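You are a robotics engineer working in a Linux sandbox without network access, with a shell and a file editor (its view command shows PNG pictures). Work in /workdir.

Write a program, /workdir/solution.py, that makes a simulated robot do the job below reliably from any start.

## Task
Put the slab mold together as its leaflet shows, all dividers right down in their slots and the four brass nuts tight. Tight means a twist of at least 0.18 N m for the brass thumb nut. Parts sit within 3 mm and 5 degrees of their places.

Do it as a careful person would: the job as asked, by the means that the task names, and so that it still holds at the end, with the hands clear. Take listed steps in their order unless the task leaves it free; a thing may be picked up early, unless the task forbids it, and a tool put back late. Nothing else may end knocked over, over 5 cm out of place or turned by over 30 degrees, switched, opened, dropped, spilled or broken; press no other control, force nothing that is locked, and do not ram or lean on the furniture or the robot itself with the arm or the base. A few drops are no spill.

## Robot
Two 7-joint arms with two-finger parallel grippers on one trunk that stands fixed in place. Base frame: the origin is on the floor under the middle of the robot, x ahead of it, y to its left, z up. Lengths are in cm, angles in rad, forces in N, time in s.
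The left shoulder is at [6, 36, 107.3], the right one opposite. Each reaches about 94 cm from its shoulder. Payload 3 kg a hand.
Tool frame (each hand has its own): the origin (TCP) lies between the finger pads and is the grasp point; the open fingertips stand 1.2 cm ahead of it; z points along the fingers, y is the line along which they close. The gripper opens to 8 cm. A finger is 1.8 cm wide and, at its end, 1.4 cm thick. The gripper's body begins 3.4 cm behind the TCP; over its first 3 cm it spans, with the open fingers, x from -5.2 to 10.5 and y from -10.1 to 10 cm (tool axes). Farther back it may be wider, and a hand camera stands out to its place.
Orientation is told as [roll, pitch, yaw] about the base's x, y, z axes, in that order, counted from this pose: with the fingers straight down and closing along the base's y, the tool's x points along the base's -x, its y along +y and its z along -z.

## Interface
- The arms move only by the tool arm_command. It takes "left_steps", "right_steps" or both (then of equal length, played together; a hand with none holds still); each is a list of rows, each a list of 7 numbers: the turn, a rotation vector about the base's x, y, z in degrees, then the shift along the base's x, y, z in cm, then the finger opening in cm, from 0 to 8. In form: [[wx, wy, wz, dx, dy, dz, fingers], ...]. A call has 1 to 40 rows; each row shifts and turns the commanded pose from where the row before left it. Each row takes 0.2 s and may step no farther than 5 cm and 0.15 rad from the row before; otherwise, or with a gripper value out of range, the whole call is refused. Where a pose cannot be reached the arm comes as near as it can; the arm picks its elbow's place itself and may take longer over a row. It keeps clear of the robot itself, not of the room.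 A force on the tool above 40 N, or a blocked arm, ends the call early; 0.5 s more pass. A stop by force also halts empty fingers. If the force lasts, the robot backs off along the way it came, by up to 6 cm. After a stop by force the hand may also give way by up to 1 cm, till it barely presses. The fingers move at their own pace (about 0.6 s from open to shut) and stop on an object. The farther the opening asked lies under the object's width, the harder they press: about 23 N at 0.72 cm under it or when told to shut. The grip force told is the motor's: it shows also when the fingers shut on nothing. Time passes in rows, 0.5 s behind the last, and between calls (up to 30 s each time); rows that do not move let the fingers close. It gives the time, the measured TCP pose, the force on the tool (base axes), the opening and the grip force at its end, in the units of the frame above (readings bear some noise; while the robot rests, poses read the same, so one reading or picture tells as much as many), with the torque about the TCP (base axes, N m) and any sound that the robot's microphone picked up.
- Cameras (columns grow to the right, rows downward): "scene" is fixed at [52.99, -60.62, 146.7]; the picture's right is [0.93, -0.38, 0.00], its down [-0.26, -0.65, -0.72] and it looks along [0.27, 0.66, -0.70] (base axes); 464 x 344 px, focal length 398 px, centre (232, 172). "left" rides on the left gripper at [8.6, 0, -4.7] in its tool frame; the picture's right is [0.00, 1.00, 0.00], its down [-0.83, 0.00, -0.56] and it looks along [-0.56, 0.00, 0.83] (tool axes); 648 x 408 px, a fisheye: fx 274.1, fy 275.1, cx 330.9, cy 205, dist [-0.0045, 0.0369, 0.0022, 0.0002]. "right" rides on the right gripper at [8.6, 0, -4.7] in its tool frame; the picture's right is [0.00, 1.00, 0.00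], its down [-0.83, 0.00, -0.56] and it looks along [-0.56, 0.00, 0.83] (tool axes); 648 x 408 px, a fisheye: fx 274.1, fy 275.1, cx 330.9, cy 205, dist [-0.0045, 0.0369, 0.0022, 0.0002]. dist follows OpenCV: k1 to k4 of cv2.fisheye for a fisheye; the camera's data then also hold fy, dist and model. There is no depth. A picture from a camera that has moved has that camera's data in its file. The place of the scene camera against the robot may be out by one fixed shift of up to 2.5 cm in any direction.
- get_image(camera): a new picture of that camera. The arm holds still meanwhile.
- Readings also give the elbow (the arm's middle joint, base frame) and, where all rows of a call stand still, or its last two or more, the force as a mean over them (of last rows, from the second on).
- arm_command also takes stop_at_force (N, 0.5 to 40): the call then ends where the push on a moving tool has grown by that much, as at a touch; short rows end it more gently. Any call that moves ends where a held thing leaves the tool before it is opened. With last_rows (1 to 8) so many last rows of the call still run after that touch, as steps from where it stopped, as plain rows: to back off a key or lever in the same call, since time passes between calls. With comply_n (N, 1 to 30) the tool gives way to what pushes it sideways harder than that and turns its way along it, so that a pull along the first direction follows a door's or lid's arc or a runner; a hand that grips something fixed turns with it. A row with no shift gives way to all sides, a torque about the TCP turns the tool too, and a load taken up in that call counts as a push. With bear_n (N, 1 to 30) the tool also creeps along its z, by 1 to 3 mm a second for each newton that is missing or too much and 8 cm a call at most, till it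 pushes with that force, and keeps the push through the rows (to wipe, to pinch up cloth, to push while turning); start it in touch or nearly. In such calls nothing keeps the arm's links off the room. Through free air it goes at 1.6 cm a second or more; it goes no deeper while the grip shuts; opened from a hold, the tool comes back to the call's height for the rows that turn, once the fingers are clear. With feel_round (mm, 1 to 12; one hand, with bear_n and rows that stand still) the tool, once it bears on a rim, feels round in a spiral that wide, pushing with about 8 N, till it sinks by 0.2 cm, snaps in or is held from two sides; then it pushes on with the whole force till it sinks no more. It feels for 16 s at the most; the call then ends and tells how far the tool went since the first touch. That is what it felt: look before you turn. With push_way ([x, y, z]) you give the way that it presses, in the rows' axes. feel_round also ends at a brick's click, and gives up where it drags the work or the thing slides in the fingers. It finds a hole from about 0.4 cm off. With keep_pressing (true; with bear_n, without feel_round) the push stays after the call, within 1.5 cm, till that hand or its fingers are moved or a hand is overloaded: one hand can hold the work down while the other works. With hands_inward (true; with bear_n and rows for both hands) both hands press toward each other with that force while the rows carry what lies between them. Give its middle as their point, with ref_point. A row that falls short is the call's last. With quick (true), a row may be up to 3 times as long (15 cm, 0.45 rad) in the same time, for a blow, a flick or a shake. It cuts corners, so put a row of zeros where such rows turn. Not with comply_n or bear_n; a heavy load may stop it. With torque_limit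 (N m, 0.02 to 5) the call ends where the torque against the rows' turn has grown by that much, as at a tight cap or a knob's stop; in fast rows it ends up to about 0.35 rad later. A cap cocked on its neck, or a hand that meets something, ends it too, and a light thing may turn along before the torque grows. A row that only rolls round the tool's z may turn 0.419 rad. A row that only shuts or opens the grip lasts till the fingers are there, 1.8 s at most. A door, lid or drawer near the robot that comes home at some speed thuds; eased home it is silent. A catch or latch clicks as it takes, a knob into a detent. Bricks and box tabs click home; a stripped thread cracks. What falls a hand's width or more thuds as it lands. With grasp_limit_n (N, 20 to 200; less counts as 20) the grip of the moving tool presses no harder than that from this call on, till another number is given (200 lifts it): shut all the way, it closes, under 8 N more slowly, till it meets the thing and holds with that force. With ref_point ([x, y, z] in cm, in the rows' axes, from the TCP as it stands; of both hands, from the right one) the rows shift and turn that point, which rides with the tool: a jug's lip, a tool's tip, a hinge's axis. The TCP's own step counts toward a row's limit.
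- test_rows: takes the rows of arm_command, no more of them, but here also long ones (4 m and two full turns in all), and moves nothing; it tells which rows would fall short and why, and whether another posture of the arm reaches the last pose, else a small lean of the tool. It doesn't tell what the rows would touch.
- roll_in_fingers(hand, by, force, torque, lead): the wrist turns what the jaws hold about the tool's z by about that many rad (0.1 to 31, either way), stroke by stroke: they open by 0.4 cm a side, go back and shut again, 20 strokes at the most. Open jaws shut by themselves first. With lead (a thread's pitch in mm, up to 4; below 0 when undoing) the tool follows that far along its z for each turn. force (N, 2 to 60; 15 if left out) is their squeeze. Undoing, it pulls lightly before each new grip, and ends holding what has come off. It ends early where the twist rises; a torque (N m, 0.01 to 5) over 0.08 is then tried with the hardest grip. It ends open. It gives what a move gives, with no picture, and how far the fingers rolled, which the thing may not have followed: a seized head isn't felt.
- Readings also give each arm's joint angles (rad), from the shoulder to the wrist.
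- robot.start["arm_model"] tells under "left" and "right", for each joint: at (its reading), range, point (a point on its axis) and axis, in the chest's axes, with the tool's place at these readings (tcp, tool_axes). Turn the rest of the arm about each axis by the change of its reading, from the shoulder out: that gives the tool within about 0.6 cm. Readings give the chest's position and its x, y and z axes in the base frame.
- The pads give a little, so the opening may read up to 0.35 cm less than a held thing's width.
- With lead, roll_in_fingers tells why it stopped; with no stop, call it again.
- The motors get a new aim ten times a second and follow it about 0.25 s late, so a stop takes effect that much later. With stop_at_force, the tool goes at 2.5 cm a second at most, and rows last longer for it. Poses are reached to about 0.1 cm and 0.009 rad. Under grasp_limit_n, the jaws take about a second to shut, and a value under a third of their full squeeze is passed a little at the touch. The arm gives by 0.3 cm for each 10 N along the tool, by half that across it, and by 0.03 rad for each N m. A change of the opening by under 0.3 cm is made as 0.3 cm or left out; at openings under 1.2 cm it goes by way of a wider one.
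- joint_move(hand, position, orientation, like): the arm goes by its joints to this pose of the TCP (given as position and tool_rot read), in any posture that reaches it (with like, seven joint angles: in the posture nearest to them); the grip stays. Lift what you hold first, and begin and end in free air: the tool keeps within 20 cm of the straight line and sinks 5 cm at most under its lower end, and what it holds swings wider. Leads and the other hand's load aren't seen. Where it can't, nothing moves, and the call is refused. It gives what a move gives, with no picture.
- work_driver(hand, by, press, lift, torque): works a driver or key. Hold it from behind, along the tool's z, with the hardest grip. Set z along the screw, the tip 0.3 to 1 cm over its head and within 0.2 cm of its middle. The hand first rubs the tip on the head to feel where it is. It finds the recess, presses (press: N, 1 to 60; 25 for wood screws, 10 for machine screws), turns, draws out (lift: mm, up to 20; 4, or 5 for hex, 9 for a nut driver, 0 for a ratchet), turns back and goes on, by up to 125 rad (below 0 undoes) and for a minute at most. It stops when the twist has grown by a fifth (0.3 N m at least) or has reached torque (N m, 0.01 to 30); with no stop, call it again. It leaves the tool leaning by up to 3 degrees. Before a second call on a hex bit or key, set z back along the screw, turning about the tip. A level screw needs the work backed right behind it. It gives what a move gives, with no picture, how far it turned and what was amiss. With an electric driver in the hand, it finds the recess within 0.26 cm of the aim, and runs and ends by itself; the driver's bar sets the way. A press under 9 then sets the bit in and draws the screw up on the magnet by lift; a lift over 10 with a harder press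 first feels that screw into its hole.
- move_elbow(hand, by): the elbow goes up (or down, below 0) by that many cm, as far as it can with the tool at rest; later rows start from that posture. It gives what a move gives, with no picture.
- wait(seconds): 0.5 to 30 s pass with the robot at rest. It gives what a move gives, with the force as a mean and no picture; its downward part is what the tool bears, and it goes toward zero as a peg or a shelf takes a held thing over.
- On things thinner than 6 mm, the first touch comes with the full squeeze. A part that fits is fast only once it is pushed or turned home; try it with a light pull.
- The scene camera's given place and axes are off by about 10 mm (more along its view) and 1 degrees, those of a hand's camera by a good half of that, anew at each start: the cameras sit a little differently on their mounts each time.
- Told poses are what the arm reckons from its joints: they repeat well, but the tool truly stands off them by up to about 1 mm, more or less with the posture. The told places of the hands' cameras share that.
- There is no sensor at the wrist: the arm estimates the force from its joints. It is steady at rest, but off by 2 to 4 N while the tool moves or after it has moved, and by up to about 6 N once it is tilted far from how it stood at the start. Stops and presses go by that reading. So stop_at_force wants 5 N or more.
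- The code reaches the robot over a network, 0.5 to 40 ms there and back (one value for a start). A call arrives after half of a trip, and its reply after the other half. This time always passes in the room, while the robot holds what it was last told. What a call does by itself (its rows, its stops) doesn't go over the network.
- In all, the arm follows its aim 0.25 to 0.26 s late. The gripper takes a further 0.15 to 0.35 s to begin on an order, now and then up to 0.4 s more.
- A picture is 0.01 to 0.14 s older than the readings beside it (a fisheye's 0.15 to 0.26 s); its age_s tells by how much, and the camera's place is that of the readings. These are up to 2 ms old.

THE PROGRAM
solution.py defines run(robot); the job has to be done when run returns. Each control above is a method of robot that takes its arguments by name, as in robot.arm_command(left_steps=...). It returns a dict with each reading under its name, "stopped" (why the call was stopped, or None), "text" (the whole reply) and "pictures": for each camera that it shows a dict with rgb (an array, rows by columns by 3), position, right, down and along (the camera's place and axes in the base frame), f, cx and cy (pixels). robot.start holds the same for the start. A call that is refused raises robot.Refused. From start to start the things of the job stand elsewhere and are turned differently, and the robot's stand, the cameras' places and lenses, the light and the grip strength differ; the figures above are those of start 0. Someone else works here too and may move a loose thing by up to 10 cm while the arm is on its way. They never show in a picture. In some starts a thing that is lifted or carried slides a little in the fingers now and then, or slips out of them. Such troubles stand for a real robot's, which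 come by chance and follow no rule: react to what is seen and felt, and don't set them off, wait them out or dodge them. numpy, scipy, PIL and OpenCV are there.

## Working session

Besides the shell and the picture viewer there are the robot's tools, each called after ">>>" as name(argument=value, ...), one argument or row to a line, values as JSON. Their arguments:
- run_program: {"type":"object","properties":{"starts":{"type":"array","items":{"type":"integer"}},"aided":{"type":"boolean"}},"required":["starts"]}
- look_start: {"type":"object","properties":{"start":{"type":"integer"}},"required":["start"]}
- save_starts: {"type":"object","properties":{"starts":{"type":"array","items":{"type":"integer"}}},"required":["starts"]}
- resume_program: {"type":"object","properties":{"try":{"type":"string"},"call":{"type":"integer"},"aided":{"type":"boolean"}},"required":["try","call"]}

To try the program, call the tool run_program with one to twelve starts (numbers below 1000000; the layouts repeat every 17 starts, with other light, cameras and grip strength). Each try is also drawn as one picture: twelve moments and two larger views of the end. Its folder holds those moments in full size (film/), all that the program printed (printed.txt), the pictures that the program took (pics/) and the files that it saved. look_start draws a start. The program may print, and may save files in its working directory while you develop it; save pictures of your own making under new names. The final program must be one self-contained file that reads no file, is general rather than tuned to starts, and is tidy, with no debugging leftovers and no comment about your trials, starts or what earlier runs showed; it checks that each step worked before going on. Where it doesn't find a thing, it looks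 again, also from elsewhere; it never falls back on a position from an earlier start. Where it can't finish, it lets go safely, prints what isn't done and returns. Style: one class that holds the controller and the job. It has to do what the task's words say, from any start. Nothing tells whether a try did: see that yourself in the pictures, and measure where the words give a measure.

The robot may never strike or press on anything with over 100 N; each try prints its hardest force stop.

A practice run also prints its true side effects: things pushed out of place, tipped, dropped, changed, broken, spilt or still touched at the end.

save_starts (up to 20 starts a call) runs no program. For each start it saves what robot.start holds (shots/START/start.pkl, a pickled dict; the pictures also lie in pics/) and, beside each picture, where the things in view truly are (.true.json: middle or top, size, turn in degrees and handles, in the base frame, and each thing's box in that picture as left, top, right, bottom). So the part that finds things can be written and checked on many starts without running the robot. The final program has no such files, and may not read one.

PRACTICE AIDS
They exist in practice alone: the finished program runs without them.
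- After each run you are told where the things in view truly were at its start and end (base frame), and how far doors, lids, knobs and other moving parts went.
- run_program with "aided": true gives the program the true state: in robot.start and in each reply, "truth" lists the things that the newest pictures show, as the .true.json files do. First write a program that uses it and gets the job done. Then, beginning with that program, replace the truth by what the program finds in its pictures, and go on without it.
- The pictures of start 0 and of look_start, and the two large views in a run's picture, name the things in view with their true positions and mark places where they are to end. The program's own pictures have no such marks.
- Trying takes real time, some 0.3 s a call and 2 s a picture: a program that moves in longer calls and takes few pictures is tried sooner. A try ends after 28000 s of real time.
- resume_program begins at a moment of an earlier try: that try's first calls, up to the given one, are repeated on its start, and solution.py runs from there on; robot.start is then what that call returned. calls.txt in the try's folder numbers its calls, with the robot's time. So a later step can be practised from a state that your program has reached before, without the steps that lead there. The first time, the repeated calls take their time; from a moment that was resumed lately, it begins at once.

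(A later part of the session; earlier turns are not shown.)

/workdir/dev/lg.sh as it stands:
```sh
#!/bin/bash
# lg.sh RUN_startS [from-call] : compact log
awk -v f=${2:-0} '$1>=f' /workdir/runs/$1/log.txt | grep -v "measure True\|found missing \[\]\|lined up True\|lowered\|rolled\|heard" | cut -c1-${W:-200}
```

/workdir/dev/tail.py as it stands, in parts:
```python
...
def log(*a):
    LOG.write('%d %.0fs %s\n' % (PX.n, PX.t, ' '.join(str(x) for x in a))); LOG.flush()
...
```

```bash
cd /workdir && W=170 dev/lg.sh 020_start19 | head -90
```

```text
101 119s === STEP 0 long wall 1
101 119s approach long left cost 3.4 open 2.3 at [81.79 30.43 77.59]
115 172s grip left 0.0 1.76 37.1 z 3.53
157 221s INSERT long True 0 [-0.03 -0.09 0.07 -0.03 -0.00 0.09]
158 223s grip left 2.9 2.86 0.1 z 5.70
162 231s PRESS long True 0.04 F [0.7, -0.9, 0.8]
166 235s === STEP 1 drawing the base near
166 235s approach short left cost -1.3 open 2.1 at [63.54 -6.54 77.56]
179 257s grip left 0.0 1.13 36.7 z 3.58
183 261s set down short [78.07 6.90 76.19]
189 274s grip left 2.3 2.23 0.0 z 5.78
189 274s approach short left cost 3.6 open 2.1 slant1 at [62.98 17.98 77.55]
204 303s grip left 0.0 1.13 37.1 z 3.58
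208 307s set down short [74.00 32.00 74.00]
214 322s grip left 2.3 2.23 0.0 z 3.46
214 322s approach long left cost 1.4 open 2.7 at [73.11 6.98 79.76]
229 343s grip left 0.0 1.76 37.2 z 5.80
231 350s grip left 2.7 2.76 0.0 z 5.90
235 355s === STEP 2 long wall 2
235 355s approach long left cost 1.5 open 2.7 at [80.02 26.67 77.53]
248 373s grip left 0.0 1.76 36.9 z 3.65
290 421s INSERT long True 0 [0.00 0.01 0.15 -0.00 0.07 0.14]
291 424s grip left 2.9 2.86 0.0 z 5.85
295 432s PRESS long True 0.04 F [-0.1, -0.7, 0.6]
299 436s === STEP 3 short wall 1
299 436s approach short left cost 1.7 open 2.1 at [64.39 7.16 79.74]
310 450s grip left 0.0 1.13 36.9 z 5.88
338 485s INSERT short True 0 [0.06 -0.06 0.02 0.06 -0.04 0.08]
339 487s grip left 2.3 2.23 0.1 z 5.88
343 495s PRESS short True 0.01 F [0.7, -1.0, 0.4]
347 499s === STEP 4 short wall 2
347 499s approach short left cost 1.7 open 2.1 at [74.00 32.00 77.50]
360 519s grip left 0.0 1.13 37.1 z 3.47
388 553s INSERT short True 0 [-0.06 0.10 0.06 -0.06 0.05 0.08]
389 555s grip left 2.3 2.33 0.0 z 5.67
393 563s PRESS short True -0.02 F [2.3, -0.8, 0.9]
397 567s === STEP 5 long divider 1
397 567s approach blue right cost 1.3 open 1.4 at [77.98 -9.80 79.75]
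409 584s grip right 0.0 0.3 37.0 z 5.90
429 612s INSERT blue True 0 [0.06 -0.07 0.08 0.05 -0.03 0.20]
430 614s grip right 1.4 1.4 0.0 z 7.42
434 623s PRESS blue True 0.02 F [1.9, 0.6, 2.2]
438 627s === STEP 6 long divider 2
438 627s approach blue right cost 1.1 open 1.4 at [78.18 -13.05 79.77]
451 644s grip right 0.0 0.3 37.6 z 5.74
487 685s INSERT blue True 0 [0.03 -0.01 0.05 0.03 0.01 0.11]
488 688s grip right 1.4 1.4 0.1 z 7.16
492 696s PRESS blue True 0.02 F [1.0, -1.2, 1.6]
496 700s === STEP 7 cross divider 1
496 700s approach yellow right cost 1.2 open 1.4 at [78.37 -16.14 79.73]
509 717s grip right 0.0 0.3 36.9 z 5.77
515 725s DEVDROP at [66.45, 0.45, 89.54]
515 725s PRINT Trying again: a cross divider slipped out of the fingers
516 728s grip right 1.4 1.4 0.1 z 15.54
598 842s STRAY True yellow [67.30 -13.50] m0.95 c1.00 T [67.10 -13.35 74.50]  E[0.00 0.05 0.10] y-0.3 t93/93
598 842s SEARCH done; missing []
598 842s approach yellow right cost 1.5 open 1.4 at [78.87 -25.89 79.73]
611 874s grip right 0.0 0.3 37.6 z 5.85
617 882s DEVDROP at [67.2, -2.6, 89.53]
617 882s PRINT Trying again: a cross divider slipped out of the fingers
618 884s grip right 1.4 1.4 0.0 z 15.53
703 1000s STRAY True yellow [70.10 -6.50] m0.86 c1.00 T [68.93 -6.10 76.39]  E[-0.07 -0.00 -0.01] y-0.2 t46/44
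703 1000s SEARCH done; missing []
703 1000s approach yellow right cost 1.5 open 1.4 at [78.72 -22.32 79.79]
716 1034s grip right 0.0 0.3 37.1 z 5.71
742 1086s   wiggled 0.18 [-0.06 -0.03 1.97 -0.06 -0.01 1.95] F [0.4, -0.6, -1.7]
743 1089s INSERT yellow True 0 [0.03 -0.06 0.01 0.03 -0.02 0.03]
744 1091s grip right 1.4 1.4 0.0 z 7.33
748 1100s PRESS yellow True 0.04 F [1.0, 0.0, 2.9]
752 1104s === STEP 8 cross divider 2
752 1104s approach yellow right cost 1.4 open 1.4 at [78.52 -18.89 79.76]
763 1119s grip right 0.0 0.3 37.2 z 5.74
766 1124s DEVDROP at [78.37, -18.57, 89.46]
766 1124s PRINT Trying again: a cross divider slipped out of the fingers
767 1127s grip right 1.4 1.4 0.0 z 15.46
852 1238s STRAY True yellow [69.40 -6.50] m0.84 c0.97 T [68.99 -5.97 76.52]  E[-0.01 0.13 -0.08] y-0.1 t32/32
852 1238s SEARCH done; missing []
852 1238s approach yellow right cost 1.6 open 1.4 slant-1 at [78.55 -18.57 79.67]
865 1270s grip right 0.0 0.3 37.1 z 5.73
871 1278s DEVDROP at [66.22, 0.92, 89.5]
871 1278s PRINT Trying again: a cross divider slipped out of the fingers
872 1280s grip right 1.4 1.4 0.1 z 15.50
954 1394s STRAY True yellow [66.60 -5.80] m0.85 c1.00 B [66.07 -5.10 78.66]  E[-0.03 0.10 0.16] y-0.1 t64/64
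954 1394s SEARCH done; missing []
954 1394s approach yellow right cost 14.8 open 5.1 off6 lean-10 slant-4 q1 HANDOVER at [64.22 -19.76 75.70]
968 1432s grip right 0.0 3.89 36.9 z 1.39
972 1437s HANDOVER
983 1456s grip left 0.0 0.3 36.9 z 21.97
984 1458s grip right 5.5 5.48 0.1 z 21.61
989 1465s HANDED OVER
```

```bash
cd /workdir && W=170 dev/lg.sh 020_start48 | head -130
```

```text
101 121s === STEP 0 long wall 1
101 121s approach long left cost 3.2 open 2.3 at [78.26 25.29 77.56]
115 175s grip left 0.0 1.76 24.6 z 3.57
147 217s INSERT long True 0 [-0.07 -0.02 0.16 -0.07 -0.06 0.10]
148 219s grip left 2.7 2.76 0.0 z 5.99
152 227s PRESS long True 0.06 F [-0.4, -1.2, 0.6]
156 231s === STEP 1 drawing the base near
156 231s approach short left cost -1.3 open 2.1 at [63.25 13.31 77.55]
169 248s grip left 0.0 1.16 25.2 z 3.53
173 253s set down short [78.00 6.79 76.17]
179 265s grip left 2.1 2.12 0.0 z 5.73
179 265s approach long left cost 1.4 open 2.7 at [73.17 6.75 79.78]
192 281s grip left 0.0 1.76 25.3 z 5.89
194 289s grip left 2.7 2.76 0.1 z 5.96
198 293s === STEP 2 long wall 2
198 293s approach long left cost 1.6 open 2.7 slant1 at [82.48 29.26 77.55]
211 311s grip left 0.0 1.76 25.0 z 3.73
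243 350s INSERT long True 0 [-0.03 0.04 0.19 -0.03 0.01 0.15]
244 353s grip left 2.7 2.76 0.0 z 5.93
248 362s PRESS long True 0.06 F [-1.1, -0.3, 0.8]
252 365s === STEP 3 short wall 1
252 365s approach short left cost 1.7 open 2.1 at [64.38 6.74 79.71]
263 379s grip left 0.0 1.12 24.7 z 5.81
291 411s INSERT short True 0 [0.07 -0.04 0.03 0.07 -0.01 0.09]
292 414s grip left 2.1 2.12 0.0 z 5.81
296 422s PRESS short True 0.01 F [-1.0, 0.4, 0.2]
300 426s === STEP 4 short wall 2
300 426s approach short right cost 1.7 open 2.1 slant-1 at [65.41 -20.46 77.50]
314 448s grip right 0.0 1.16 24.9 z 3.56
318 452s   measure False short[right] m0.26 n161 [0.00 0.00 0.00 0.00 0.00 0.00] E[0.01 -0.06 0.00] y0.3 t0/0
318 452s REGRIP
318 452s set down short [68.00 -20.00 73.97]
322 463s grip right 2.1 2.12 0.1 z 3.59
327 468s grip right 0.0 1.16 24.8 z 3.58
357 504s INSERT short True 0 [-0.07 -0.08 0.03 -0.07 -0.09 0.04]
358 506s grip right 2.1 2.12 0.0 z 5.75
362 515s PRESS short True -0.01 F [-1.2, 1.1, 1.4]
366 518s   measure False short[B] m0.09 n117 [-9.60 0.00 2.20 -0.00 0.00 90.01] E[-0.07 -0.06 0.04] y0.6 t0/0
366 518s === STEP 5 long divider 1
366 518s approach blue right cost 2.6 open 1.4 lean-10 at [83.54 -14.62 79.73]
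377 532s grip right 0.0 0.32 25.2 z 5.74
381 536s   measure False blue[right] m0.12 n69 [0.00 0.00 0.00 0.00 0.00 0.00] E[0.05 -0.00 1.29] y0.3 t0/0
381 536s REGRIP
381 536s set down blue [68.00 -18.00 73.97]
387 552s grip right 1.4 1.4 0.1 z 6.43
392 558s grip right 0.0 0.32 25.6 z 5.08
426 616s   wiggled 0.18 [0.03 -0.00 3.41 0.03 -0.07 3.44] F [-2.1, -0.9, -0.9]
431 645s   wiggled 0.27 [-0.01 -0.00 1.92 -0.01 -0.07 1.95] F [-1.5, 0.5, -1.7]
436 673s   wiggled 0.36 [0.06 0.03 1.92 0.06 -0.04 1.95] F [-0.7, -0.2, -0.8]
437 674s INSERT blue False 0 [0.10 -0.02 1.90 0.10 -0.09 1.96]
437 674s REGRIP
437 674s set down blue [68.00 -18.00 73.97]
445 690s grip right 1.4 1.4 0.2 z 6.86
448 693s   measure False blue[T] m0.04 n205 [68.00 -18.00 73.97 0.00 0.00 67.50] E[0.50 0.60 0.02] y0.5 t6/0
448 693s PRINT Trying again: a long divider is not where it was put
532 803s STRAY True blue [65.90 -18.40] m0.88 c1.00 T [65.10 -17.61 74.20]  E[0.00 -0.01 0.10] y0.4 t90/91
532 803s SEARCH done; missing []
532 803s approach blue right cost 2.0 open 1.4 lean15 at [83.27 -11.33 79.73]
545 834s grip right 0.0 0.32 24.7 z 5.78
573 890s   wiggled 0.18 [-0.01 -0.05 2.04 -0.01 0.05 2.01] F [-1.8, 1.0, 1.4]
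578 918s   wiggled 0.27 [0.02 -0.07 2.03 0.02 0.03 2.00] F [-2.2, -0.6, -0.7]
583 945s   wiggled 0.36 [0.03 -0.04 2.04 0.03 0.06 2.01] F [-0.6, 0.9, 0.9]
584 946s INSERT blue False 0 [-0.10 0.01 2.03 -0.10 0.11 1.96]
584 946s REGRIP
584 946s set down blue [74.00 -18.00 73.97]
590 961s grip right 1.4 1.4 0.1 z 5.10
595 966s grip right 0.0 0.32 25.1 z 5.11
633 1026s   wiggled 0.3 [-0.05 0.06 4.09 -0.05 0.04 4.13] F [-2.0, -0.4, 0.6]
638 1055s   wiggled 0.18 [-0.03 0.02 2.00 -0.03 0.03 2.04] F [-0.2, 0.4, -0.5]
643 1083s   wiggled 0.27 [-0.03 -0.04 2.00 -0.03 -0.03 2.04] F [0.1, 0.4, 0.8]
648 1111s   wiggled 0.36 [-0.09 0.01 2.01 -0.09 0.02 2.02] F [-0.7, 1.7, -1.4]
649 1112s INSERT blue False 1 [-0.09 0.05 2.01 -0.09 0.06 2.02]
649 1112s REGRIP
649 1112s set down blue [74.00 -18.00 73.97]
655 1127s grip right 1.4 1.4 0.1 z 5.04
660 1132s grip right 0.0 0.32 25.2 z 5.10
704 1197s   wiggled 0.3 [-0.02 -0.09 4.17 -0.02 -0.06 4.15] F [-0.5, 0.9, -1.3]
709 1226s   wiggled 0.18 [0.02 0.01 2.73 0.02 -0.03 2.75] F [-1.1, 1.1, 0.1]
714 1254s   wiggled 0.27 [0.08 0.00 2.00 0.08 -0.06 2.02] F [0.1, 0.4, -0.2]
719 1281s   wiggled 0.36 [0.02 -0.00 2.02 0.02 -0.06 2.04] F [0.3, 0.7, 0.8]
720 1283s INSERT blue False 2 [-0.08 0.06 2.01 -0.08 0.00 2.01]
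720 1283s REGRIP
720 1283s set down blue [74.00 -18.00 73.97]
726 1298s grip right 1.4 1.4 0.0 z 4.98
731 1303s grip right 0.0 0.32 25.3 z 5.10
734 1308s DEVDROP at [74.0, -18.17, 85.12]
734 1308s PRINT Trying again: a long divider slipped out of the fingers
735 1310s grip right 1.4 1.4 0.0 z 11.15
796 1372s SEARCH done; missing []
796 1372s approach blue right cost 0.9 open 1.4 at [74.01 -18.17 79.34]
810 1406s grip right 0.0 0.24 24.9 z 5.62
857 1475s   wiggled 0.18 [0.01 0.01 2.32 0.01 0.02 2.35] F [-1.9, -1.0, -0.4]
862 1502s   wiggled 0.27 [0.00 -0.04 2.31 0.00 -0.02 2.34] F [-0.8, 0.2, -0.9]
867 1530s   wiggled 0.36 [0.01 -0.00 2.28 0.01 0.02 2.35] F [-0.9, 0.2, -0.7]
868 1531s INSERT blue False 0 [0.08 -0.04 2.25 0.08 -0.02 2.32]
868 1531s REGRIP
868 1531s set down blue [74.00 -18.00 73.97]
874 1545s grip right 1.4 1.44 0.0 z 5.97
879 1551s grip right 0.0 0.32 24.6 z 5.06
901 1596s   wiggled 0.3 [0.00 -0.04 4.14 0.00 0.01 4.04] F [-0.2, 0.2, 0.5]
906 1626s   wiggled 0.18 [-0.04 -0.04 1.91 -0.04 0.01 1.81] F [0.3, -0.1, -1.3]
911 1653s   wiggled 0.27 [-0.04 -0.08 1.90 -0.04 -0.03 1.80] F [-0.2, -1.5, -1.4]
916 1681s   wiggled 0.36 [-0.02 -0.05 1.91 -0.02 -0.00 1.81] F [0.2, -0.5, 0.9]
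917 1682s INSERT blue False 1 [0.04 -0.12 1.86 0.04 -0.07 1.83]
917 1682s REGRIP
917 1682s set down blue [74.00 -18.00 73.97]
923 1696s grip right 1.4 1.4 0.0 z 4.86
928 1702s grip right 0.0 0.32 24.8 z 5.11
931 1706s DEVDROP at [73.87, -18.3, 86.52]
931 1706s PRINT Trying again: a long divider slipped out of the fingers
932 1709s grip right 1.4 1.4 0.0 z 12.55
993 1771s SEARCH done; missing []
993 1771s approach blue right cost 0.9 open 1.4 at [73.97 -18.04 79.34]
1007 1804s grip right 0.0 0.24 24.2 z 5.59
1039 1860s   wiggled 0.18 [-0.04 0.01 2.36 -0.04 -0.00 2.36] F [0.2, -1.1, -0.8]
1044 1888s   wiggled 0.27 [0.00 0.05 2.24 0.00 -0.00 2.24] F [-1.1, -0.4, -2.4]
1049 1915s   wiggled 0.36 [0.02 0.04 2.24 0.02 -0.01 2.27] F [-0.2, -0.5, -0.3]
1050 1917s INSERT blue False 0 [0.10 -0.03 2.20 0.09 -0.08 2.23]
1050 1917s REGRIP
1050 1917s set down blue [74.00 -18.00 73.97]
1056 1932s grip right 1.4 1.44 0.1 z 5.48
1061 1936s grip right 0.0 0.32 24.6 z 5.12
1091 1988s   wiggled 0.3 [-0.02 -0.07 4.16 -0.02 -0.06 4.04] F [-0.3, -1.2, -1.3]
1096 2018s   wiggled 0.18 [0.05 -0.04 2.10 0.05 0.00 2.11] F [-0.1, -0.2, -0.8]
1101 2045s   wiggled 0.27 [0.03 -0.03 2.16 0.03 -0.01 2.07] F [-1.2, -1.5, -0.2]
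1106 2073s   wiggled 0.36 [0.02 0.01 2.16 0.02 0.03 2.07] F [-1.0, -0.1, -0.7]
1107 2074s INSERT blue False 1 [0.09 -0.04 2.13 0.09 -0.02 2.08]
1107 2074s REGRIP
1107 2074s set down blue [74.00 -18.00 73.97]
1113 2089s grip right 1.4 1.4 0.0 z 5.05
```

```bash
cd /workdir && cat > dev/lg2.sh <<'E'
#!/bin/bash
# lg2.sh RUN_startS [from-call] [to-call]: very compact log
awk -v f=${2:-0} -v t=${3:-999999} '$1>=f && $1<=t' /workdir/runs/$1/log.txt | grep -v "measure True\|found missing \[\]\|lined up True\|lowered\|rolled\|heard\| grip \|PRESS [a-z]* True\|INSERT [a-z]* True\|SEARCH done; missing \[\]$\|wiggled\|slipped out\|HANDOVER$" | cut -d' ' -f1,3- | cut -c1-${W:-150}
E
chmod +x dev/lg2.sh; dev/lg2.sh 020_start19 989 | head -50; echo; dev/lg.sh 020_start24 | grep -B7 -A1 "did not come" | cut -c1-170 | head -60
```

```text
989 HANDED OVER
1016 === STEP 9 cross divider 3
1016 approach yellow right cost 14.4 open 2.5 off-6 lean5 slant36 roll22 at [63.71 -9.66 77.68]
1034   measure False yellow[right] m0.25 n27 [0.00 0.00 0.00 0.00 0.00 0.00] E[-0.46 -0.16 0.01] y3.1 t24/23
1034 set down yellow [66.00 -18.00 74.00]
1040 approach yellow right cost 1.3 open 1.4 at [66.00 -18.00 79.10]
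1051   measure False yellow[T] m0.15 n108 [66.43 -17.00 74.17 -1.28 -0.39 66.65] E[-2.42 1.85 3.02] y-0.4 t90/1
1054 PRINT Trying again: a cross divider did not come along
1141 STRAY True yellow [64.50 -8.60] m0.89 c1.00 T [64.31 -8.35 75.41]  E[0.01 0.15 0.11] y0.2 t66/66
1166 STRAY True yellow [68.70 -17.70] m0.97 c1.00 T [68.75 -18.72 74.17]  E[-0.05 0.08 0.07] y-0.3 t90/90
1166 approach yellow right cost 11.8 open 4.9 off3 q3 at [66.78 -20.92 75.34]
1184 set down yellow [64.00 -20.00 74.15]
1190 approach yellow right cost 11.9 open 4.9 off-3 q3 at [66.00 -17.20 75.32]
1208 set down yellow [64.00 -20.00 74.15]
1212 approach yellow right cost 11.9 open 4.9 off-3 q3 at [66.00 -17.20 75.32]
1230 set down yellow [64.00 -20.00 74.15]
1234 approach yellow right cost 11.9 open 4.9 off-3 q3 at [66.00 -17.20 75.32]
1252 set down yellow [64.00 -20.00 74.15]
1256 approach yellow right cost 11.9 open 4.9 off-3 q3 at [66.00 -17.20 75.32]
1274 set down yellow [64.00 -20.00 74.15]
1278 approach yellow right cost 11.9 open 4.9 off-3 q3 at [66.00 -17.20 75.32]
1296 set down yellow [64.00 -20.00 74.15]
1300 approach yellow right cost 11.9 open 4.9 off-3 q3 at [66.00 -17.20 75.32]
1318 set down yellow [64.00 -20.00 74.15]
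1322 approach yellow right cost 11.9 open 4.9 off-3 q3 at [66.00 -17.20 75.32]
1333   measure False yellow[T] m0.01 n345 [64.08 -19.89 74.30 -69.85 69.72 -69.34] E[2.63 6.20 0.16] y0.8 t90/91
1337 PRINT Trying again: a cross divider did not come along
1424 STRAY True yellow [63.80 -25.40] m0.96 c1.00 T [64.34 -26.04 74.19]  E[-0.06 0.06 0.09] y0.3 t90/90
1424 approach yellow right cost 15.3 open 4.9 off-6 lean-10 q3 HANDOVER at [63.47 -20.38 75.49]
1459 HANDED OVER
1484 === STEP 10 cross divider 4
1484 PRINT Trying again: a cross divider is out of reach
1541 PRINT Trying again: a cross divider is out of reach
1601 PRINT Trying again: a cross divider is out of reach
1661 PRINT Trying again: a cross divider is out of reach
1718 PRINT Trying again: a cross divider is out of reach
1778 PRINT Trying again: a cross divider is out of reach
1838 PRINT Trying again: a cross divider is out of reach
1895 PRINT Trying again: a cross divider is out of reach
1895 FAILED Traceback (most recent call last):
1895 end cross divider 4 RuntimeError('a cross divider is out of reach')

985 1454s INSERT yellow True 0 [-0.01 0.00 0.77 -0.01 -0.01 0.57]
986 1456s grip left 1.4 1.42 0.1 z 7.95
990 1465s PRESS yellow True 0.05 F [0.6, -1.4, 0.9]
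994 1468s === STEP 10 cross divider 4
994 1468s approach yellow right cost 20.2 open 5.4 off6 lean-10 slant-12 roll11 q1 HANDOVER at [75.40 -11.31 77.32]
1007 1489s grip right 0.0 0.0 34.2 z 2.91
1008 1492s grip right 5.4 5.38 0.0 z 2.91
1008 1492s PRINT Trying again: a cross divider did not come along
1095 1609s STRAY True yellow [80.60 -7.90] m0.88 c0.99 T [80.48 -7.19 75.25]  E[-0.02 0.11 0.05] y0.1 t111/111
1095 1609s SEARCH done; missing []
1095 1609s approach yellow right cost 15.4 open 5.0 off-3 lean25 slant2 roll22 q1 at [83.14 -7.60 76.95]
1109 1645s grip right 0.0 0.0 34.2 z 2.88
1110 1648s grip right 5.0 4.95 0.1 z 2.88
1110 1648s PRINT Trying again: a cross divider did not come along
1197 1766s STRAY True yellow [81.30 -7.90] m0.87 c1.00 T [80.97 -7.16 75.15]  E[-0.03 0.04 0.05] y-0.5 t109/109
--
1685 2585s grip right 5.1 5.08 0.1 z 1.24
1685 2585s FAILED Traceback (most recent call last):
  File "solution.py", line 1636, in run
    m.persist(step)
    ~~~~~~~~~^^^^^^
  File "solution.py", line 1486, in persist
    raise RuntimeError(mishaps[-1] if mishaps else 'it does not succeed')
RuntimeError: a cross divider did not come along
1685 2585s end cross divider 4 RuntimeError('a cross divider did not come along')
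```

```bash
cd /workdir && dev/lg2.sh 020_start24 1197 | head -40; echo; for s in 43 22 12 44; do echo "--- $s"; dev/lg.sh 020_start$s | grep -B4 "did not come" | cut -d' ' -f1,3- | cut -c1-150 | head -16; done
```

```text
1197 STRAY True yellow [81.30 -7.90] m0.87 c1.00 T [80.97 -7.16 75.15]  E[-0.03 0.04 0.05] y-0.5 t109/109
1197 approach yellow right cost 15.9 open 5.3 off3 lean30 slant7 roll11 q3 at [83.61 -7.61 76.85]
1215 set down yellow [64.00 -14.00 74.15]
1221 approach yellow right cost 8.9 open 4.9 off-3 q3 at [66.00 -11.20 75.32]
1241 set down yellow [64.00 -14.00 74.15]
1245 approach yellow right cost 8.9 open 4.9 off-3 q3 at [66.00 -11.20 75.32]
1263 set down yellow [64.00 -14.00 74.15]
1267 approach yellow right cost 8.9 open 4.9 off-3 q3 at [66.00 -11.20 75.32]
1285 set down yellow [64.00 -14.00 74.15]
1289 approach yellow right cost 8.9 open 4.9 off-3 q3 at [66.00 -11.20 75.32]
1307 set down yellow [64.00 -14.00 74.15]
1311 approach yellow right cost 8.9 open 4.9 off-3 q3 at [66.00 -11.20 75.32]
1329 set down yellow [64.00 -14.00 74.15]
1333 approach yellow right cost 8.9 open 4.9 off-3 q3 at [66.00 -11.20 75.32]
1351 set down yellow [64.00 -14.00 74.15]
1355 approach yellow right cost 8.9 open 4.9 off-3 q3 at [66.00 -11.20 75.32]
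1373 set down yellow [64.00 -14.00 74.15]
1377 approach yellow right cost 8.9 open 4.9 off-3 q3 at [66.00 -11.20 75.32]
1395 set down yellow [64.00 -14.00 74.15]
1399 approach yellow right cost 8.9 open 4.9 off-3 q3 at [66.00 -11.20 75.32]
1417 set down yellow [64.00 -14.00 74.15]
1421 approach yellow right cost 8.9 open 4.9 off-3 q3 at [66.00 -11.20 75.32]
1439 set down yellow [64.00 -14.00 74.15]
1443 approach yellow right cost 8.9 open 4.9 off-3 q3 at [66.00 -11.20 75.32]
1461 set down yellow [64.00 -14.00 74.15]
1465 approach yellow right cost 8.9 open 4.9 off-3 q3 at [66.00 -11.20 75.32]
1483 set down yellow [64.00 -14.00 74.15]
1487 approach yellow right cost 8.9 open 4.9 off-3 q3 at [66.00 -11.20 75.32]
1505 set down yellow [64.00 -14.00 74.15]
1509 approach yellow right cost 8.9 open 4.9 off-3 q3 at [66.00 -11.20 75.32]
1527 set down yellow [64.00 -14.00 74.15]
1531 approach yellow right cost 8.9 open 4.9 off-3 q3 at [66.00 -11.20 75.32]
1549 set down yellow [64.00 -14.00 74.15]
1553 approach yellow right cost 8.9 open 4.9 off-3 q3 at [66.00 -11.20 75.32]
1571 set down yellow [64.00 -14.00 74.15]
1575 approach yellow right cost 8.9 open 4.9 off-3 q3 at [66.00 -11.20 75.32]
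1593 set down yellow [64.00 -14.00 74.15]
1597 approach yellow right cost 8.9 open 4.9 off-3 q3 at [66.00 -11.20 75.32]
1615 set down yellow [64.00 -14.00 74.15]
1619 approach yellow right cost 8.9 open 4.9 off-3 q3 at [66.00 -11.20 75.32]

--- 43
1220 === STEP 10 cross divider 4
1220 approach yellow right cost 16.7 open 4.9 off-4 lean-5 slant-10 roll-11 q3 at [63.05 -10.08 76.14]
1235 grip right 0.0 0.0 15.6 z 2.02
1236 grip right 4.9 4.91 0.1 z 2.02
1236 PRINT Trying again: a cross divider did not come along
--- 22
963 grip right 0.0 0.31 25.3 z 5.81
965 DEVDROP at [71.99, -20.94, 81.3]
965 NOT ARRIVED right [71.98 -21.01 81.23] [-0.02 0.07 -0.07 -0.11 0.05 -0.08] [0.143, 0.735, 0.091, 1.686, -0.089, 0.724, 0.215] [1.6, 1.8, -3.1]
966 grip right 1.4 1.4 0.0 z 7.37
966 PRINT Trying again: a cross divider did not come along
--- 12
872 SEARCH done; missing ['blue'] UNSEEN blue [65.30 -15.10 75.90] t85
872 approach blue right cost 18.8 open 5.2 off6 lean-15 slant-7 roll11 q1 HANDOVER at [62.68 -9.16 77.53]
887 grip right 0.0 0.0 28.7 z 3.46
888 grip right 5.2 5.24 0.0 z 3.46
888 PRINT Trying again: a long divider did not come along
--- 44
1245 approach nut left cost 2.0 open 3.4 at [72.14 35.95 75.54]
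1256   measure False nut[T] m0.07 n110 [72.19 35.91 73.84 0.15 0.03 -0.76] E[-4.21 7.41 -0.16] y-159.0 t0/0
1258 grip left 0.0 0.0 28.2 z 1.53
1259 grip left 3.4 3.4 0.0 z 1.53
1259 PRINT Trying again: a nut did not come along
```

```bash
cd /workdir && for s in 19 44 24 28 35 43 22 48 6 12 13 16; do echo "--- $s"; awk '/DEVDROP/{d=$1} /slipped|did not come|UNSTEADY|measure False [a-z]*\[(left|right)/{ if ($1-d>3) print }' runs/020_start$s/log.txt | cut -c1-150 | head -8; done; for s in 22 43 48; do echo "--- 016 $s"; grep -i -B3 "slip\|lost\|left the\|leaves" runs/016_start$s/log.txt | cut -c1-190 | head -12; done
```

```text
--- 19
1034 1562s   measure False yellow[right] m0.25 n27 [0.00 0.00 0.00 0.00 0.00 0.00] E[-0.46 -0.16 0.01] y3.1 t24/23
1054 1594s PRINT Trying again: a cross divider did not come along
1337 2082s PRINT Trying again: a cross divider did not come along
--- 44
372 567s   measure False long[left] m0.17 n214 [0.11 0.02 0.08 0.01 0.07 0.19] E[0.04 0.23 0.64] y-0.4 t0/0
372 567s UNSTEADY long 1.76
787 1170s PRINT Trying again: a cross divider slipped out of the fingers
911 1331s   measure False yellow[right] m0.14 n53 [0.00 0.00 0.00 0.00 0.00 0.00] E[-0.06 -0.02 1.31] y0.1 t0/0
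1182 1704s PRINT Trying again: a nut slipped out of the fingers
1259 1810s PRINT Trying again: a nut did not come along
--- 24
1008 1492s PRINT Trying again: a cross divider did not come along
1110 1648s PRINT Trying again: a cross divider did not come along
1685 2585s end cross divider 4 RuntimeError('a cross divider did not come along')
--- 28
--- 35
--- 43
241 349s   measure False short[left] m0.30 n142 [0.00 0.00 0.00 0.00 0.00 0.00] E[-0.04 -0.06 1.10] y0.2 t0/0
530 906s UNSTEADY blue 0.3
1236 1989s PRINT Trying again: a cross divider did not come along
--- 22
--- 48
318 452s   measure False short[right] m0.26 n161 [0.00 0.00 0.00 0.00 0.00 0.00] E[0.01 -0.06 0.00] y0.3 t0/0
381 536s   measure False blue[right] m0.12 n69 [0.00 0.00 0.00 0.00 0.00 0.00] E[0.05 -0.00 1.29] y0.3 t0/0
1401 2651s PRINT Trying again: a long divider slipped out of the fingers
1720 3324s   measure False blue[right] m0.28 n76 [0.00 0.00 0.00 0.00 0.00 0.00] E[-0.04 -0.13 -0.02] y0.3 t0/0
1729 3334s   measure False blue[right] m0.28 n74 [0.00 0.00 0.00 0.00 0.00 0.00] E[-0.05 -0.19 0.01] y0.2 t0/0
1729 3334s UNSTEADY blue 0.32
--- 6
290 424s   measure False short[left] m0.08 n200 [0.00 0.00 0.00 0.00 0.00 0.00] E[0.02 0.00 -0.70] y0.1 t0/0
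303 446s   measure False short[left] m0.10 n200 [0.00 0.00 0.00 0.00 0.00 0.00] E[0.02 -0.08 -0.75] y-0.5 t0/0
314 459s   measure False short[left] m0.08 n194 [0.00 0.00 0.00 0.00 0.00 0.00] E[0.17 -0.01 -0.77] y0.4 t0/0
314 459s UNSTEADY short 1.21
329 484s   measure False short[left] m0.27 n199 [0.00 0.00 0.00 0.00 0.00 0.00] E[-0.02 0.05 -0.78] y0.4 t1/0
340 496s   measure False short[left] m0.16 n190 [0.00 0.00 0.00 0.00 0.00 0.00] E[-0.03 0.04 -0.76] y0.5 t0/0
340 496s UNSTEADY short 1.21
355 521s   measure False short[left] m0.06 n201 [0.00 0.00 0.00 0.00 0.00 0.00] E[0.04 -0.09 -0.72] y0.3 t0/0
--- 12
251 368s   measure False long[left] m0.16 n155 [0.12 -0.03 0.02 0.02 -0.09 -0.19] E[0.00 -0.06 0.57] y0.6 t0/0
251 368s UNSTEADY long 1.76
888 1380s PRINT Trying again: a long divider did not come along
--- 13
--- 16
253 413s PRINT Trying again: a long wall slipped out of the fingers
--- 016 22
490 684s   measure True blue[T] m0.59 n329 [71.42 -11.75 74.66 1.56 0.05 4.03] E[0.02 0.07 0.11] y0.0 t0
492 685s approach True blue right cost 0.8 off 0.0 lean 0 skew 0.00 [ 71.42 -11.75  74.66]
493 687s grip right 0.0 0.31 25.6
495 690s STOP arm_command stopped in row 3 (right hand): the held thing left the tool; the commanded pose is now the measured one
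--
568 782s approach True blue right cost 0.8 off 0.0 lean 0 skew 0.00 [ 71.38 -11.52  74.66]
569 784s grip right 0.0 0.25 25.1
573 788s   measure True blue[right] m0.39 n209 [0.07 0.09 0.07 -0.16 0.11 -0.11] E[-0.01 0.10 0.17] y-0.4 t1
574 790s STOP arm_command stopped in row 2 (right hand): the held thing left the tool; the commanded pose is now the measured one
--- 016 43
759 1227s   measure True yellow[T] m0.65 n208 [75.99 -18.32 74.60 0.66 0.02 5.93] E[-0.00 0.15 0.05] y-0.1 t0
761 1228s approach True yellow right cost 3.5 off 0.0 lean 0 skew 0.00 [ 75.99 -18.32  74.6 ]
762 1230s grip right 0.0 0.3 20.0
764 1233s STOP arm_command stopped in row 5 (right hand): the held thing left the tool; the commanded pose is now the measured one
--- 016 48
133 194s   measure True long[T] m0.80 n229 [82.39 29.21 74.01 0.03 0.36 -0.90] E[-0.10 -0.09 0.01] y0.1 t0
135 195s approach True long left cost 1.7 off 0.0 lean 0 skew 0.00 [82.39 29.21 74.01]
136 197s grip left 0.0 1.8 25.0
138 200s STOP arm_command stopped in row 4 (left hand): the held thing left the tool; the commanded pose is now the measured one
--
257 353s approach True short left cost 0.2 off 0.0 lean 0 skew 0.00 [63.12 13.26 73.98]
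258 355s grip left 0.0 1.16 24.8
262 359s   measure True short[left] m0.66 n179 [0.06 -0.02 0.11 0.08 0.79 -0.10] E[-0.06 -0.01 0.10] y0.6 t1
266 366s STOP arm_command stopped in row 1 (left hand): the held thing left the tool; the commanded pose is now the measured one
```

```bash
cd /workdir && p(){ awk -v f=$2 -v t=$3 '$1>=f && $1<=t' runs/$1/log.txt | cut -c1-170; }; p 020_start44 770 790; p 020_start44 1170 1185; p 020_start16 235 256; p 020_start48 1390 1403; p 020_start44 340 380; head -3 runs/020_start44/calls.txt; sed -n 780,790p runs/020_start44/calls.txt | cut -c1-200
```

```text
773 1151s   measure True blue[B] m0.90 n139 [-0.12 -1.98 2.29 0.05 -0.06 0.08] E[-0.00 0.14 0.11] y0.1 t0/0
773 1151s === STEP 7 cross divider 1
773 1151s approach yellow right cost 1.6 open 1.4 at [75.02 -22.61 79.71]
778 1158s   measure True yellow[T] m0.91 n113 [75.01 -22.60 74.57 0.42 -0.08 2.24] E[0.00 -0.03 0.02] y0.2 t0/0
783 1164s   measure True yellow[T] m0.69 n80 [75.11 -22.60 74.58 0.33 -0.16 2.23] E[0.10 -0.02 0.03] y0.2 t0/0
785 1167s grip right 0.0 0.3 36.1 z 5.73
787 1170s STOP arm_command stopped in row 3 (right hand): the held thing left the tool; the commanded pose is now the measured one
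787 1170s PRINT Trying again: a cross divider slipped out of the fingers
788 1172s grip right 1.4 1.4 0.1 z 11.21
1174 1693s   measure True nut[T] m0.57 n98 [62.90 25.95 73.85 0.27 0.02 1.81] E[0.00 0.05 -0.15] y163.0 t0/0
1179 1700s   measure True nut[T] m0.57 n107 [62.95 25.83 73.91 0.21 0.03 1.54] E[0.05 -0.07 -0.09] y163.0 t0/0
1181 1703s grip left 0.0 2.5 36.4 z 1.62
1182 1704s STOP arm_command stopped in row 4 (left hand): the held thing left the tool; the commanded pose is now the measured one
1182 1704s PRINT Trying again: a nut slipped out of the fingers
1183 1707s grip left 3.4 3.4 0.0 z 3.09
235 389s   measure True base[T] m0.85 n910 [66.21 6.87 74.05 0.04 -0.09 90.33] E[0.01 -0.13 0.10] y0.3 t0/0
235 389s === STEP 2 long wall 2
235 389s approach long left cost 1.5 open 2.7 at [80.96 30.21 77.60]
241 397s   measure True long[T] m0.87 n403 [80.99 30.19 74.10 0.06 -0.20 -0.01] E[-0.01 -0.11 0.10] y-0.0 t0/0
246 404s   measure True long[T] m0.58 n241 [81.02 30.21 74.08 -0.08 -0.39 0.05] E[0.00 -0.09 0.08] y0.1 t0/0
248 407s grip left 0.0 1.77 27.6 z 3.68
252 411s   measure True long[left] m0.63 n172 [-0.05 -0.08 0.01 -0.04 -0.13 0.22] E[-0.08 -0.08 0.20] y0.2 t0/0
253 413s STOP arm_command stopped in row 3 (left hand): the held thing left the tool; the commanded pose is now the measured one
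253 413s TEXT heard: thud
253 413s PRINT Trying again: a long wall slipped out of the fingers
254 415s grip left 2.7 2.69 0.0 z 15.63
1391 2638s   measure True blue[B] m0.92 n341 [5.28 1.64 5.08 -23.85 96.12 142.26] E[0.03 -0.06 0.11] y-0.2 t69/70
1396 2643s   measure True blue[B] m0.81 n291 [5.30 1.63 5.10 -23.75 96.24 142.17] E[0.04 -0.04 0.13] y-0.3 t69/70
1399 2648s grip left 0.0 3.92 25.5 z 8.86
1401 2651s STOP arm_command stopped in row 5 (left hand): the held thing left the tool; the commanded pose is now the measured one
1401 2651s PRINT Trying again: a long divider slipped out of the fingers
1402 2654s grip left 5.4 5.4 0.1 z 16.66
342 526s grip left 2.7 2.7 0.1 z 3.60
342 526s approach long left cost 1.7 open 2.7 at [82.00 32.00 77.43]
350 539s   measure True long[T] m0.94 n399 [81.82 32.01 74.02 0.06 0.01 67.24] E[-0.08 0.11 0.02] y0.2 t0/0
355 545s   measure True long[T] m0.64 n269 [81.85 32.05 74.03 0.02 -0.55 67.18] E[-0.07 0.14 0.03] y0.2 t0/1
357 548s grip left 0.0 1.76 35.8 z 3.72
361 553s   measure True long[left] m0.66 n207 [0.11 0.02 0.08 0.01 0.07 0.19] E[-0.05 0.07 0.10] y-0.3 t0/0
370 566s   measure True base[T] m0.82 n1316 [66.48 6.91 73.92 0.02 -0.09 90.14] E[-0.03 0.10 -0.03] y0.1 t0/0
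372 567s   measure False long[left] m0.17 n214 [0.11 0.02 0.08 0.01 0.07 0.19] E[0.04 0.23 0.64] y-0.4 t0/0
372 567s UNSTEADY long 1.76
372 567s REGRIP
372 567s set down long [80.00 12.00 73.93]
376 578s grip left 2.7 2.75 0.1 z 4.25
379 581s   measure True long[T] m0.65 n274 [79.93 12.03 74.04 -0.66 0.12 -89.89] E[0.05 0.04 0.04] y0.1 t0/1
1 1.9 s joint_move
2 2.8 s arm_command
3 8.7 s arm_command
780 1161.3 s arm_command
781 1163.2 s arm_command
782 1164.3 s wait
783 1164.3 s get_image
784 1165.1 s arm_command
785 1167.4 s arm_command
786 1168.7 s arm_command
787 1169.6 s arm_command
788 1171.7 s arm_command
789 1173.0 s arm_command
790 1173.9 s arm_command
```

```bash
cd /workdir && p(){ awk -v f=$2 -v t=$3 '$1>=f && $1<=t' runs/$1/log.txt | cut -c1-170; }; p 020_start6 150 330 | grep -v lowered
```

```text
150 215s grip left 2.8 2.79 0.0 z 5.63
154 224s PRESS long True 0.12 F [-0.1, -0.4, 0.4]
158 228s   measure True long[B] m0.74 n225 [-0.02 6.92 2.23 0.45 0.14 -0.29] E[-0.03 0.02 0.02] y-0.3 t0/0
158 228s === STEP 1 drawing the base near
158 228s approach short left cost -1.3 open 2.1 slant-1 at [60.43 -7.76 77.45]
162 236s   measure True short[T] m0.88 n273 [60.52 -7.69 73.98 -0.02 0.08 -83.31] E[0.02 0.01 -0.02] y-0.3 t0/0
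167 242s   measure True short[T] m0.79 n277 [60.53 -7.78 73.97 -0.20 -0.33 -83.39] E[0.02 -0.07 -0.03] y-0.4 t0/0
169 246s grip left 0.0 1.13 44.8 z 3.49
173 250s   measure True short[left] m0.83 n194 [0.11 0.02 -0.14 0.21 -0.41 0.07] E[0.06 0.05 0.04] y-0.2 t0/0
173 250s set down short [77.98 6.84 76.20]
177 261s grip left 2.1 2.14 0.1 z 5.69
177 261s approach short left cost 3.3 open 2.1 slant1 at [62.91 10.87 77.45]
183 275s   measure True short[T] m0.89 n261 [62.94 10.87 73.96 -0.02 -0.19 96.31] E[-0.06 -0.03 -0.04] y0.3 t0/0
188 282s   measure True short[T] m0.69 n273 [62.96 10.80 74.00 -0.18 0.36 96.22] E[-0.04 -0.09 -0.00] y0.2 t0/0
190 285s grip left 0.0 1.13 45.2 z 3.49
194 290s   measure True short[left] m0.83 n195 [0.05 0.01 -0.15 -0.13 -0.19 0.21] E[0.04 0.08 0.09] y0.2 t0/0
194 290s set down short [66.00 28.00 73.93]
198 299s grip left 2.1 2.14 0.1 z 3.50
198 299s approach long left cost 1.4 open 2.7 at [73.08 6.82 79.72]
204 307s   measure True base[T] m0.87 n833 [79.99 6.89 74.01 0.04 -0.06 89.94] E[-0.01 0.08 0.06] y-0.1 t0/0
209 313s   measure True base[T] m0.93 n296 [79.99 6.89 74.02 -0.02 -0.02 89.91] E[-0.01 0.09 0.07] y-0.1 t0/0
211 316s grip left 0.0 1.76 45.1 z 5.81
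213 324s grip left 2.7 2.75 0.0 z 5.81
217 328s   measure True base[T] m0.80 n927 [66.52 6.87 73.96 0.07 -0.09 89.93] E[0.02 -0.04 0.01] y-0.1 t0/0
217 328s === STEP 2 long wall 2
217 328s approach long left cost 4.1 open 2.7 off-4 lean-10 at [84.97 23.27 77.51]
223 337s   measure True long[T] m0.88 n444 [88.72 23.40 73.98 0.11 -0.27 1.83] E[0.01 -0.00 -0.02] y-0.2 t0/0
228 343s   measure True long[T] m0.64 n301 [88.70 23.40 74.04 0.02 -0.10 1.85] E[-0.00 -0.00 0.04] y-0.2 t0/0
230 346s grip left 0.0 1.76 45.0 z 3.67
234 351s   measure True long[left] m0.69 n256 [-0.04 0.01 0.04 -0.04 0.04 0.01] E[-0.10 0.03 0.06] y0.3 t0/0
243 364s   measure True base[T] m0.81 n1106 [66.54 6.93 73.95 0.08 -0.09 90.01] E[0.04 0.02 -0.00] y0.0 t0/0
245 365s   measure True long[left] m0.66 n252 [-0.04 0.02 0.04 -0.05 0.01 0.06] E[0.06 0.03 0.01] y-0.6 t0/0
265 385s   lined up True [-0.02 0.00 0.05 -0.02 -0.03 0.01]
266 392s INSERT long True 0 [0.04 0.07 0.13 0.04 0.02 0.11]
267 394s grip left 2.7 2.75 0.1 z 5.68
270 402s NOT ARRIVED left [75.41 6.91 80.46] [-0.09 -0.01 -1.10 -0.27 0.20 0.07] [0.113, 0.965, 0.347, 1.332, -0.168, 0.824, -1.154] [0.4, -0.5, 8.8]
271 403s PRESS long True 0.09 F [0.4, -0.5, 9.0]
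275 407s   measure True long[B] m0.95 n234 [-0.01 -6.90 2.27 -0.19 -0.34 179.93] E[-0.05 0.08 0.02] y-0.2 t0/0
275 407s === STEP 3 short wall 1
275 407s approach short left cost 1.5 open 2.1 at [64.54 6.92 79.65]
279 411s   measure True short[B] m0.80 n289 [-0.14 1.92 2.27 0.23 -0.06 -179.45] E[0.02 -0.03 0.02] y0.4 t0/0
284 417s   measure True short[B] m0.70 n228 [-0.23 1.91 2.28 -0.48 -0.10 -179.55] E[0.02 -0.11 0.03] y0.4 t0/0
286 420s grip left 0.0 1.21 44.7 z 5.06
290 424s   measure False short[left] m0.08 n200 [0.00 0.00 0.00 0.00 0.00 0.00] E[0.02 0.00 -0.70] y0.1 t0/0
290 424s REGRIP
290 424s set down short [80.00 24.00 73.93]
294 436s grip left 2.1 2.11 0.1 z 2.85
297 438s   measure True short[T] m0.60 n226 [79.95 23.90 73.94 -0.20 -0.31 -90.57] E[-0.05 -0.09 -0.06] y-0.6 t0/0
299 442s grip left 0.0 1.21 45.3 z 2.82
303 446s   measure False short[left] m0.10 n200 [0.00 0.00 0.00 0.00 0.00 0.00] E[0.02 -0.08 -0.75] y-0.5 t0/0
312 457s   measure True base[T] m0.89 n2551 [66.46 6.87 73.98 0.04 -0.06 89.93] E[-0.04 -0.03 0.03] y-0.1 t0/0
314 459s   measure False short[left] m0.08 n194 [0.00 0.00 0.00 0.00 0.00 0.00] E[0.17 -0.01 -0.77] y0.4 t0/0
314 459s UNSTEADY short 1.21
314 459s REGRIP
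314 459s set down short [80.00 26.00 73.93]
320 474s grip left 2.1 2.11 0.0 z 2.51
323 476s   measure True short[T] m0.67 n232 [79.99 26.05 73.98 -0.20 -0.36 -67.77] E[0.08 -0.04 -0.02] y0.2 t0/0
325 479s grip left 0.0 1.21 45.1 z 2.81
329 484s   measure False short[left] m0.27 n199 [0.00 0.00 0.00 0.00 0.00 0.00] E[-0.02 0.05 -0.78] y0.4 t1/0
```

```bash
cd /workdir && grep -h "NOT ARRIVED" runs/020_*/log.txt runs/01[789]*/log.txt | cut -c1-190 | head -30; grep -h " STOP \| TEXT " runs/020_*/log.txt runs/01[6789]*/log.txt | cut -d' ' -f3- | sed 's/-\?[0-9.]\+/N/g' | sort | uniq -c | sort -rn | cut -c1-260 | head -30
```

```text
397 582s NOT ARRIVED right [64.59 6.94 80.37] [-0.16 0.07 -0.84 -0.08 0.51 0.34] [0.375, 0.885, 0.307, 1.468, -0.225, 0.778, -0.848] [-3.0, -1.9, 4.7]
403 594s NOT ARRIVED right [63.19 7.10 82.17] [-0.11 -0.13 -1.04 0.68 -0.12 -0.07] [0.374, 0.817, 0.316, 1.541, -0.229, 0.761, -0.829] [-4.5, -2.7, 18.7]
405 597s NOT ARRIVED right [63.32 7.12 84.72] [0.17 0.25 1.14 -0.86 -0.00 0.00] [0.365, 0.808, 0.325, 1.545, -0.22, 0.778, -0.838] [-1.8, 0.3, -1.0]
450 661s NOT ARRIVED right [67.16 7.14 82.20] [-0.12 -0.09 -1.07 0.31 -0.06 0.19] [0.37, 0.925, 0.316, 1.339, -0.237, 0.866, -0.862] [-2.0, -0.5, 16.0]
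452 663s NOT ARRIVED right [67.25 7.17 84.77] [0.19 0.27 1.12 -0.86 0.06 0.00] [0.363, 0.916, 0.323, 1.342, -0.229, 0.885, -0.867] [-0.7, 0.4, -0.4]
373 605s NOT ARRIVED right [74.98 32.78 89.52] [-12.17 12.49 -3.44 -0.11 0.03 0.03] [0.532, 1.276, 0.749, 0.508, -0.717, 1.478, -2.477] [0.9, 0.6, 0.8]
374 608s NOT ARRIVED right [74.98 32.78 89.52] [-12.12 12.46 -3.46 0.00 0.15 0.03] [0.557, 1.3, 0.747, 0.449, -0.721, 1.497, -2.491] [0.5, 1.0, 0.3]
596 989s NOT ARRIVED right [70.58 26.91 89.52] [-7.19 7.27 -2.45 0.17 0.02 -0.04] [0.538, 1.3, 0.754, 0.483, -0.719, 1.482, -2.56] [0.4, -0.8, -1.1]
597 991s NOT ARRIVED right [70.58 26.91 89.52] [-7.20 7.27 -2.40 0.17 0.02 -0.04] [0.539, 1.3, 0.752, 0.482, -0.719, 1.482, -2.562] [0.3, -1.1, -1.0]
744 1229s NOT ARRIVED right [68.23 20.68 89.52] [-3.20 2.29 -1.31 0.11 0.05 -0.07] [0.538, 1.335, 0.766, 0.443, -0.744, 1.482, -2.789] [1.0, 0.0, -1.7]
745 1231s NOT ARRIVED right [68.23 20.68 89.52] [-3.24 2.09 -1.25 0.11 0.05 -0.18] [0.564, 1.36, 0.771, 0.386, -0.75, 1.501, -2.803] [0.6, -0.3, -0.8]
864 1414s NOT ARRIVED right [69.34 21.08 89.52] [5.20 -0.71 -1.67 -0.11 -0.19 -0.12] [0.532, 1.264, 0.62, 0.534, -0.592, 1.445, -0.061] [0.9, -0.8, -0.9]
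865 1416s NOT ARRIVED right [69.34 21.08 89.52] [5.16 -0.67 -1.53 0.00 -0.01 -0.24] [0.565, 1.299, 0.59, 0.454, -0.571, 1.473, -0.082] [0.6, -1.1, -1.1]
1247 1955s NOT ARRIVED right [66.24 1.49 80.61] [0.04 -0.01 -0.81 -0.11 0.00 -0.00] [0.478, 0.824, 0.096, 1.515, -0.101, 0.808, 0.606] [2.2, -0.8, 5.2]
965 1458s NOT ARRIVED right [71.98 -21.01 81.23] [-0.02 0.07 -0.07 -0.11 0.05 -0.08] [0.143, 0.735, 0.091, 1.686, -0.089, 0.724, 0.215] [1.6, 1.8, -3.1]
627 922s NOT ARRIVED right [66.56 2.90 82.39] [-0.16 0.06 -0.98 0.11 -0.34 -0.10] [0.572, 0.761, 0.012, 1.611, -0.176, 0.634, 0.709] [-2.1, -0.1, 8.2]
676 1010s NOT ARRIVED right [66.51 6.57 82.45] [-0.12 0.07 -0.96 -0.21 -0.11 0.11] [0.627, 0.815, 0.0, 1.515, -0.171, 0.667, 0.75] [-0.7, 0.1, 8.3]
275 415s NOT ARRIVED left [77.95 6.79 79.26] [0.07 -0.03 -0.40 -0.16 0.03 -0.22] [0.305, 1.11, 0.134, 1.037, -0.145, 0.998, -1.122] [0.6, 0.0, -0.4]
270 402s NOT ARRIVED left [75.41 6.91 80.46] [-0.09 -0.01 -1.10 -0.27 0.20 0.07] [0.113, 0.965, 0.347, 1.332, -0.168, 0.824, -1.154] [0.4, -0.5, 8.8]
     94 TEXT fingers rolled: N | strokes: N
     36 STOP roll_in_fingers the twist at the wrist rose to the torque asked for
     34 STOP arm_command stopped in row N (left hand): force's line, as far along as t
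     31 STOP arm_command stopped in row N (right hand): force's line, as far along as 
     18 TEXT heard: thud
     14 TEXT the left tool went since the first touch: [N, N, N]
     13 STOP arm_command stopped in row N (left hand): it sank and bears again, or is held from two sides; the commanded pose is now the measured one
     11 TEXT right hand out of reach, approached as far as the arm can: row N (row N: the arm is stretched; short by N cm and N rad)
      9 STOP arm_command stopped in row N (right hand): force's line, as far along as t
      5 STOP arm_command stopped in row N (right hand): the held thing left the tool; the commanded pose is now the measured one
      5 STOP arm_command stopped in row N (left hand): the held thing left the tool; the commanded pose is now the measured one
      1 TEXT the right tool went since the first touch: [N, N, N]
      1 TEXT heard: thud, thud, thud
      1 STOP arm_command stopped in row N (right hand): it sank and bears again, or is held from two sides; the commanded pose is now the measured one
      1 STOP arm_command stopped in row N (left hand): the force on the tool passed its limit at N N (the readings are from after the stop); the commanded pose is now the me
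```

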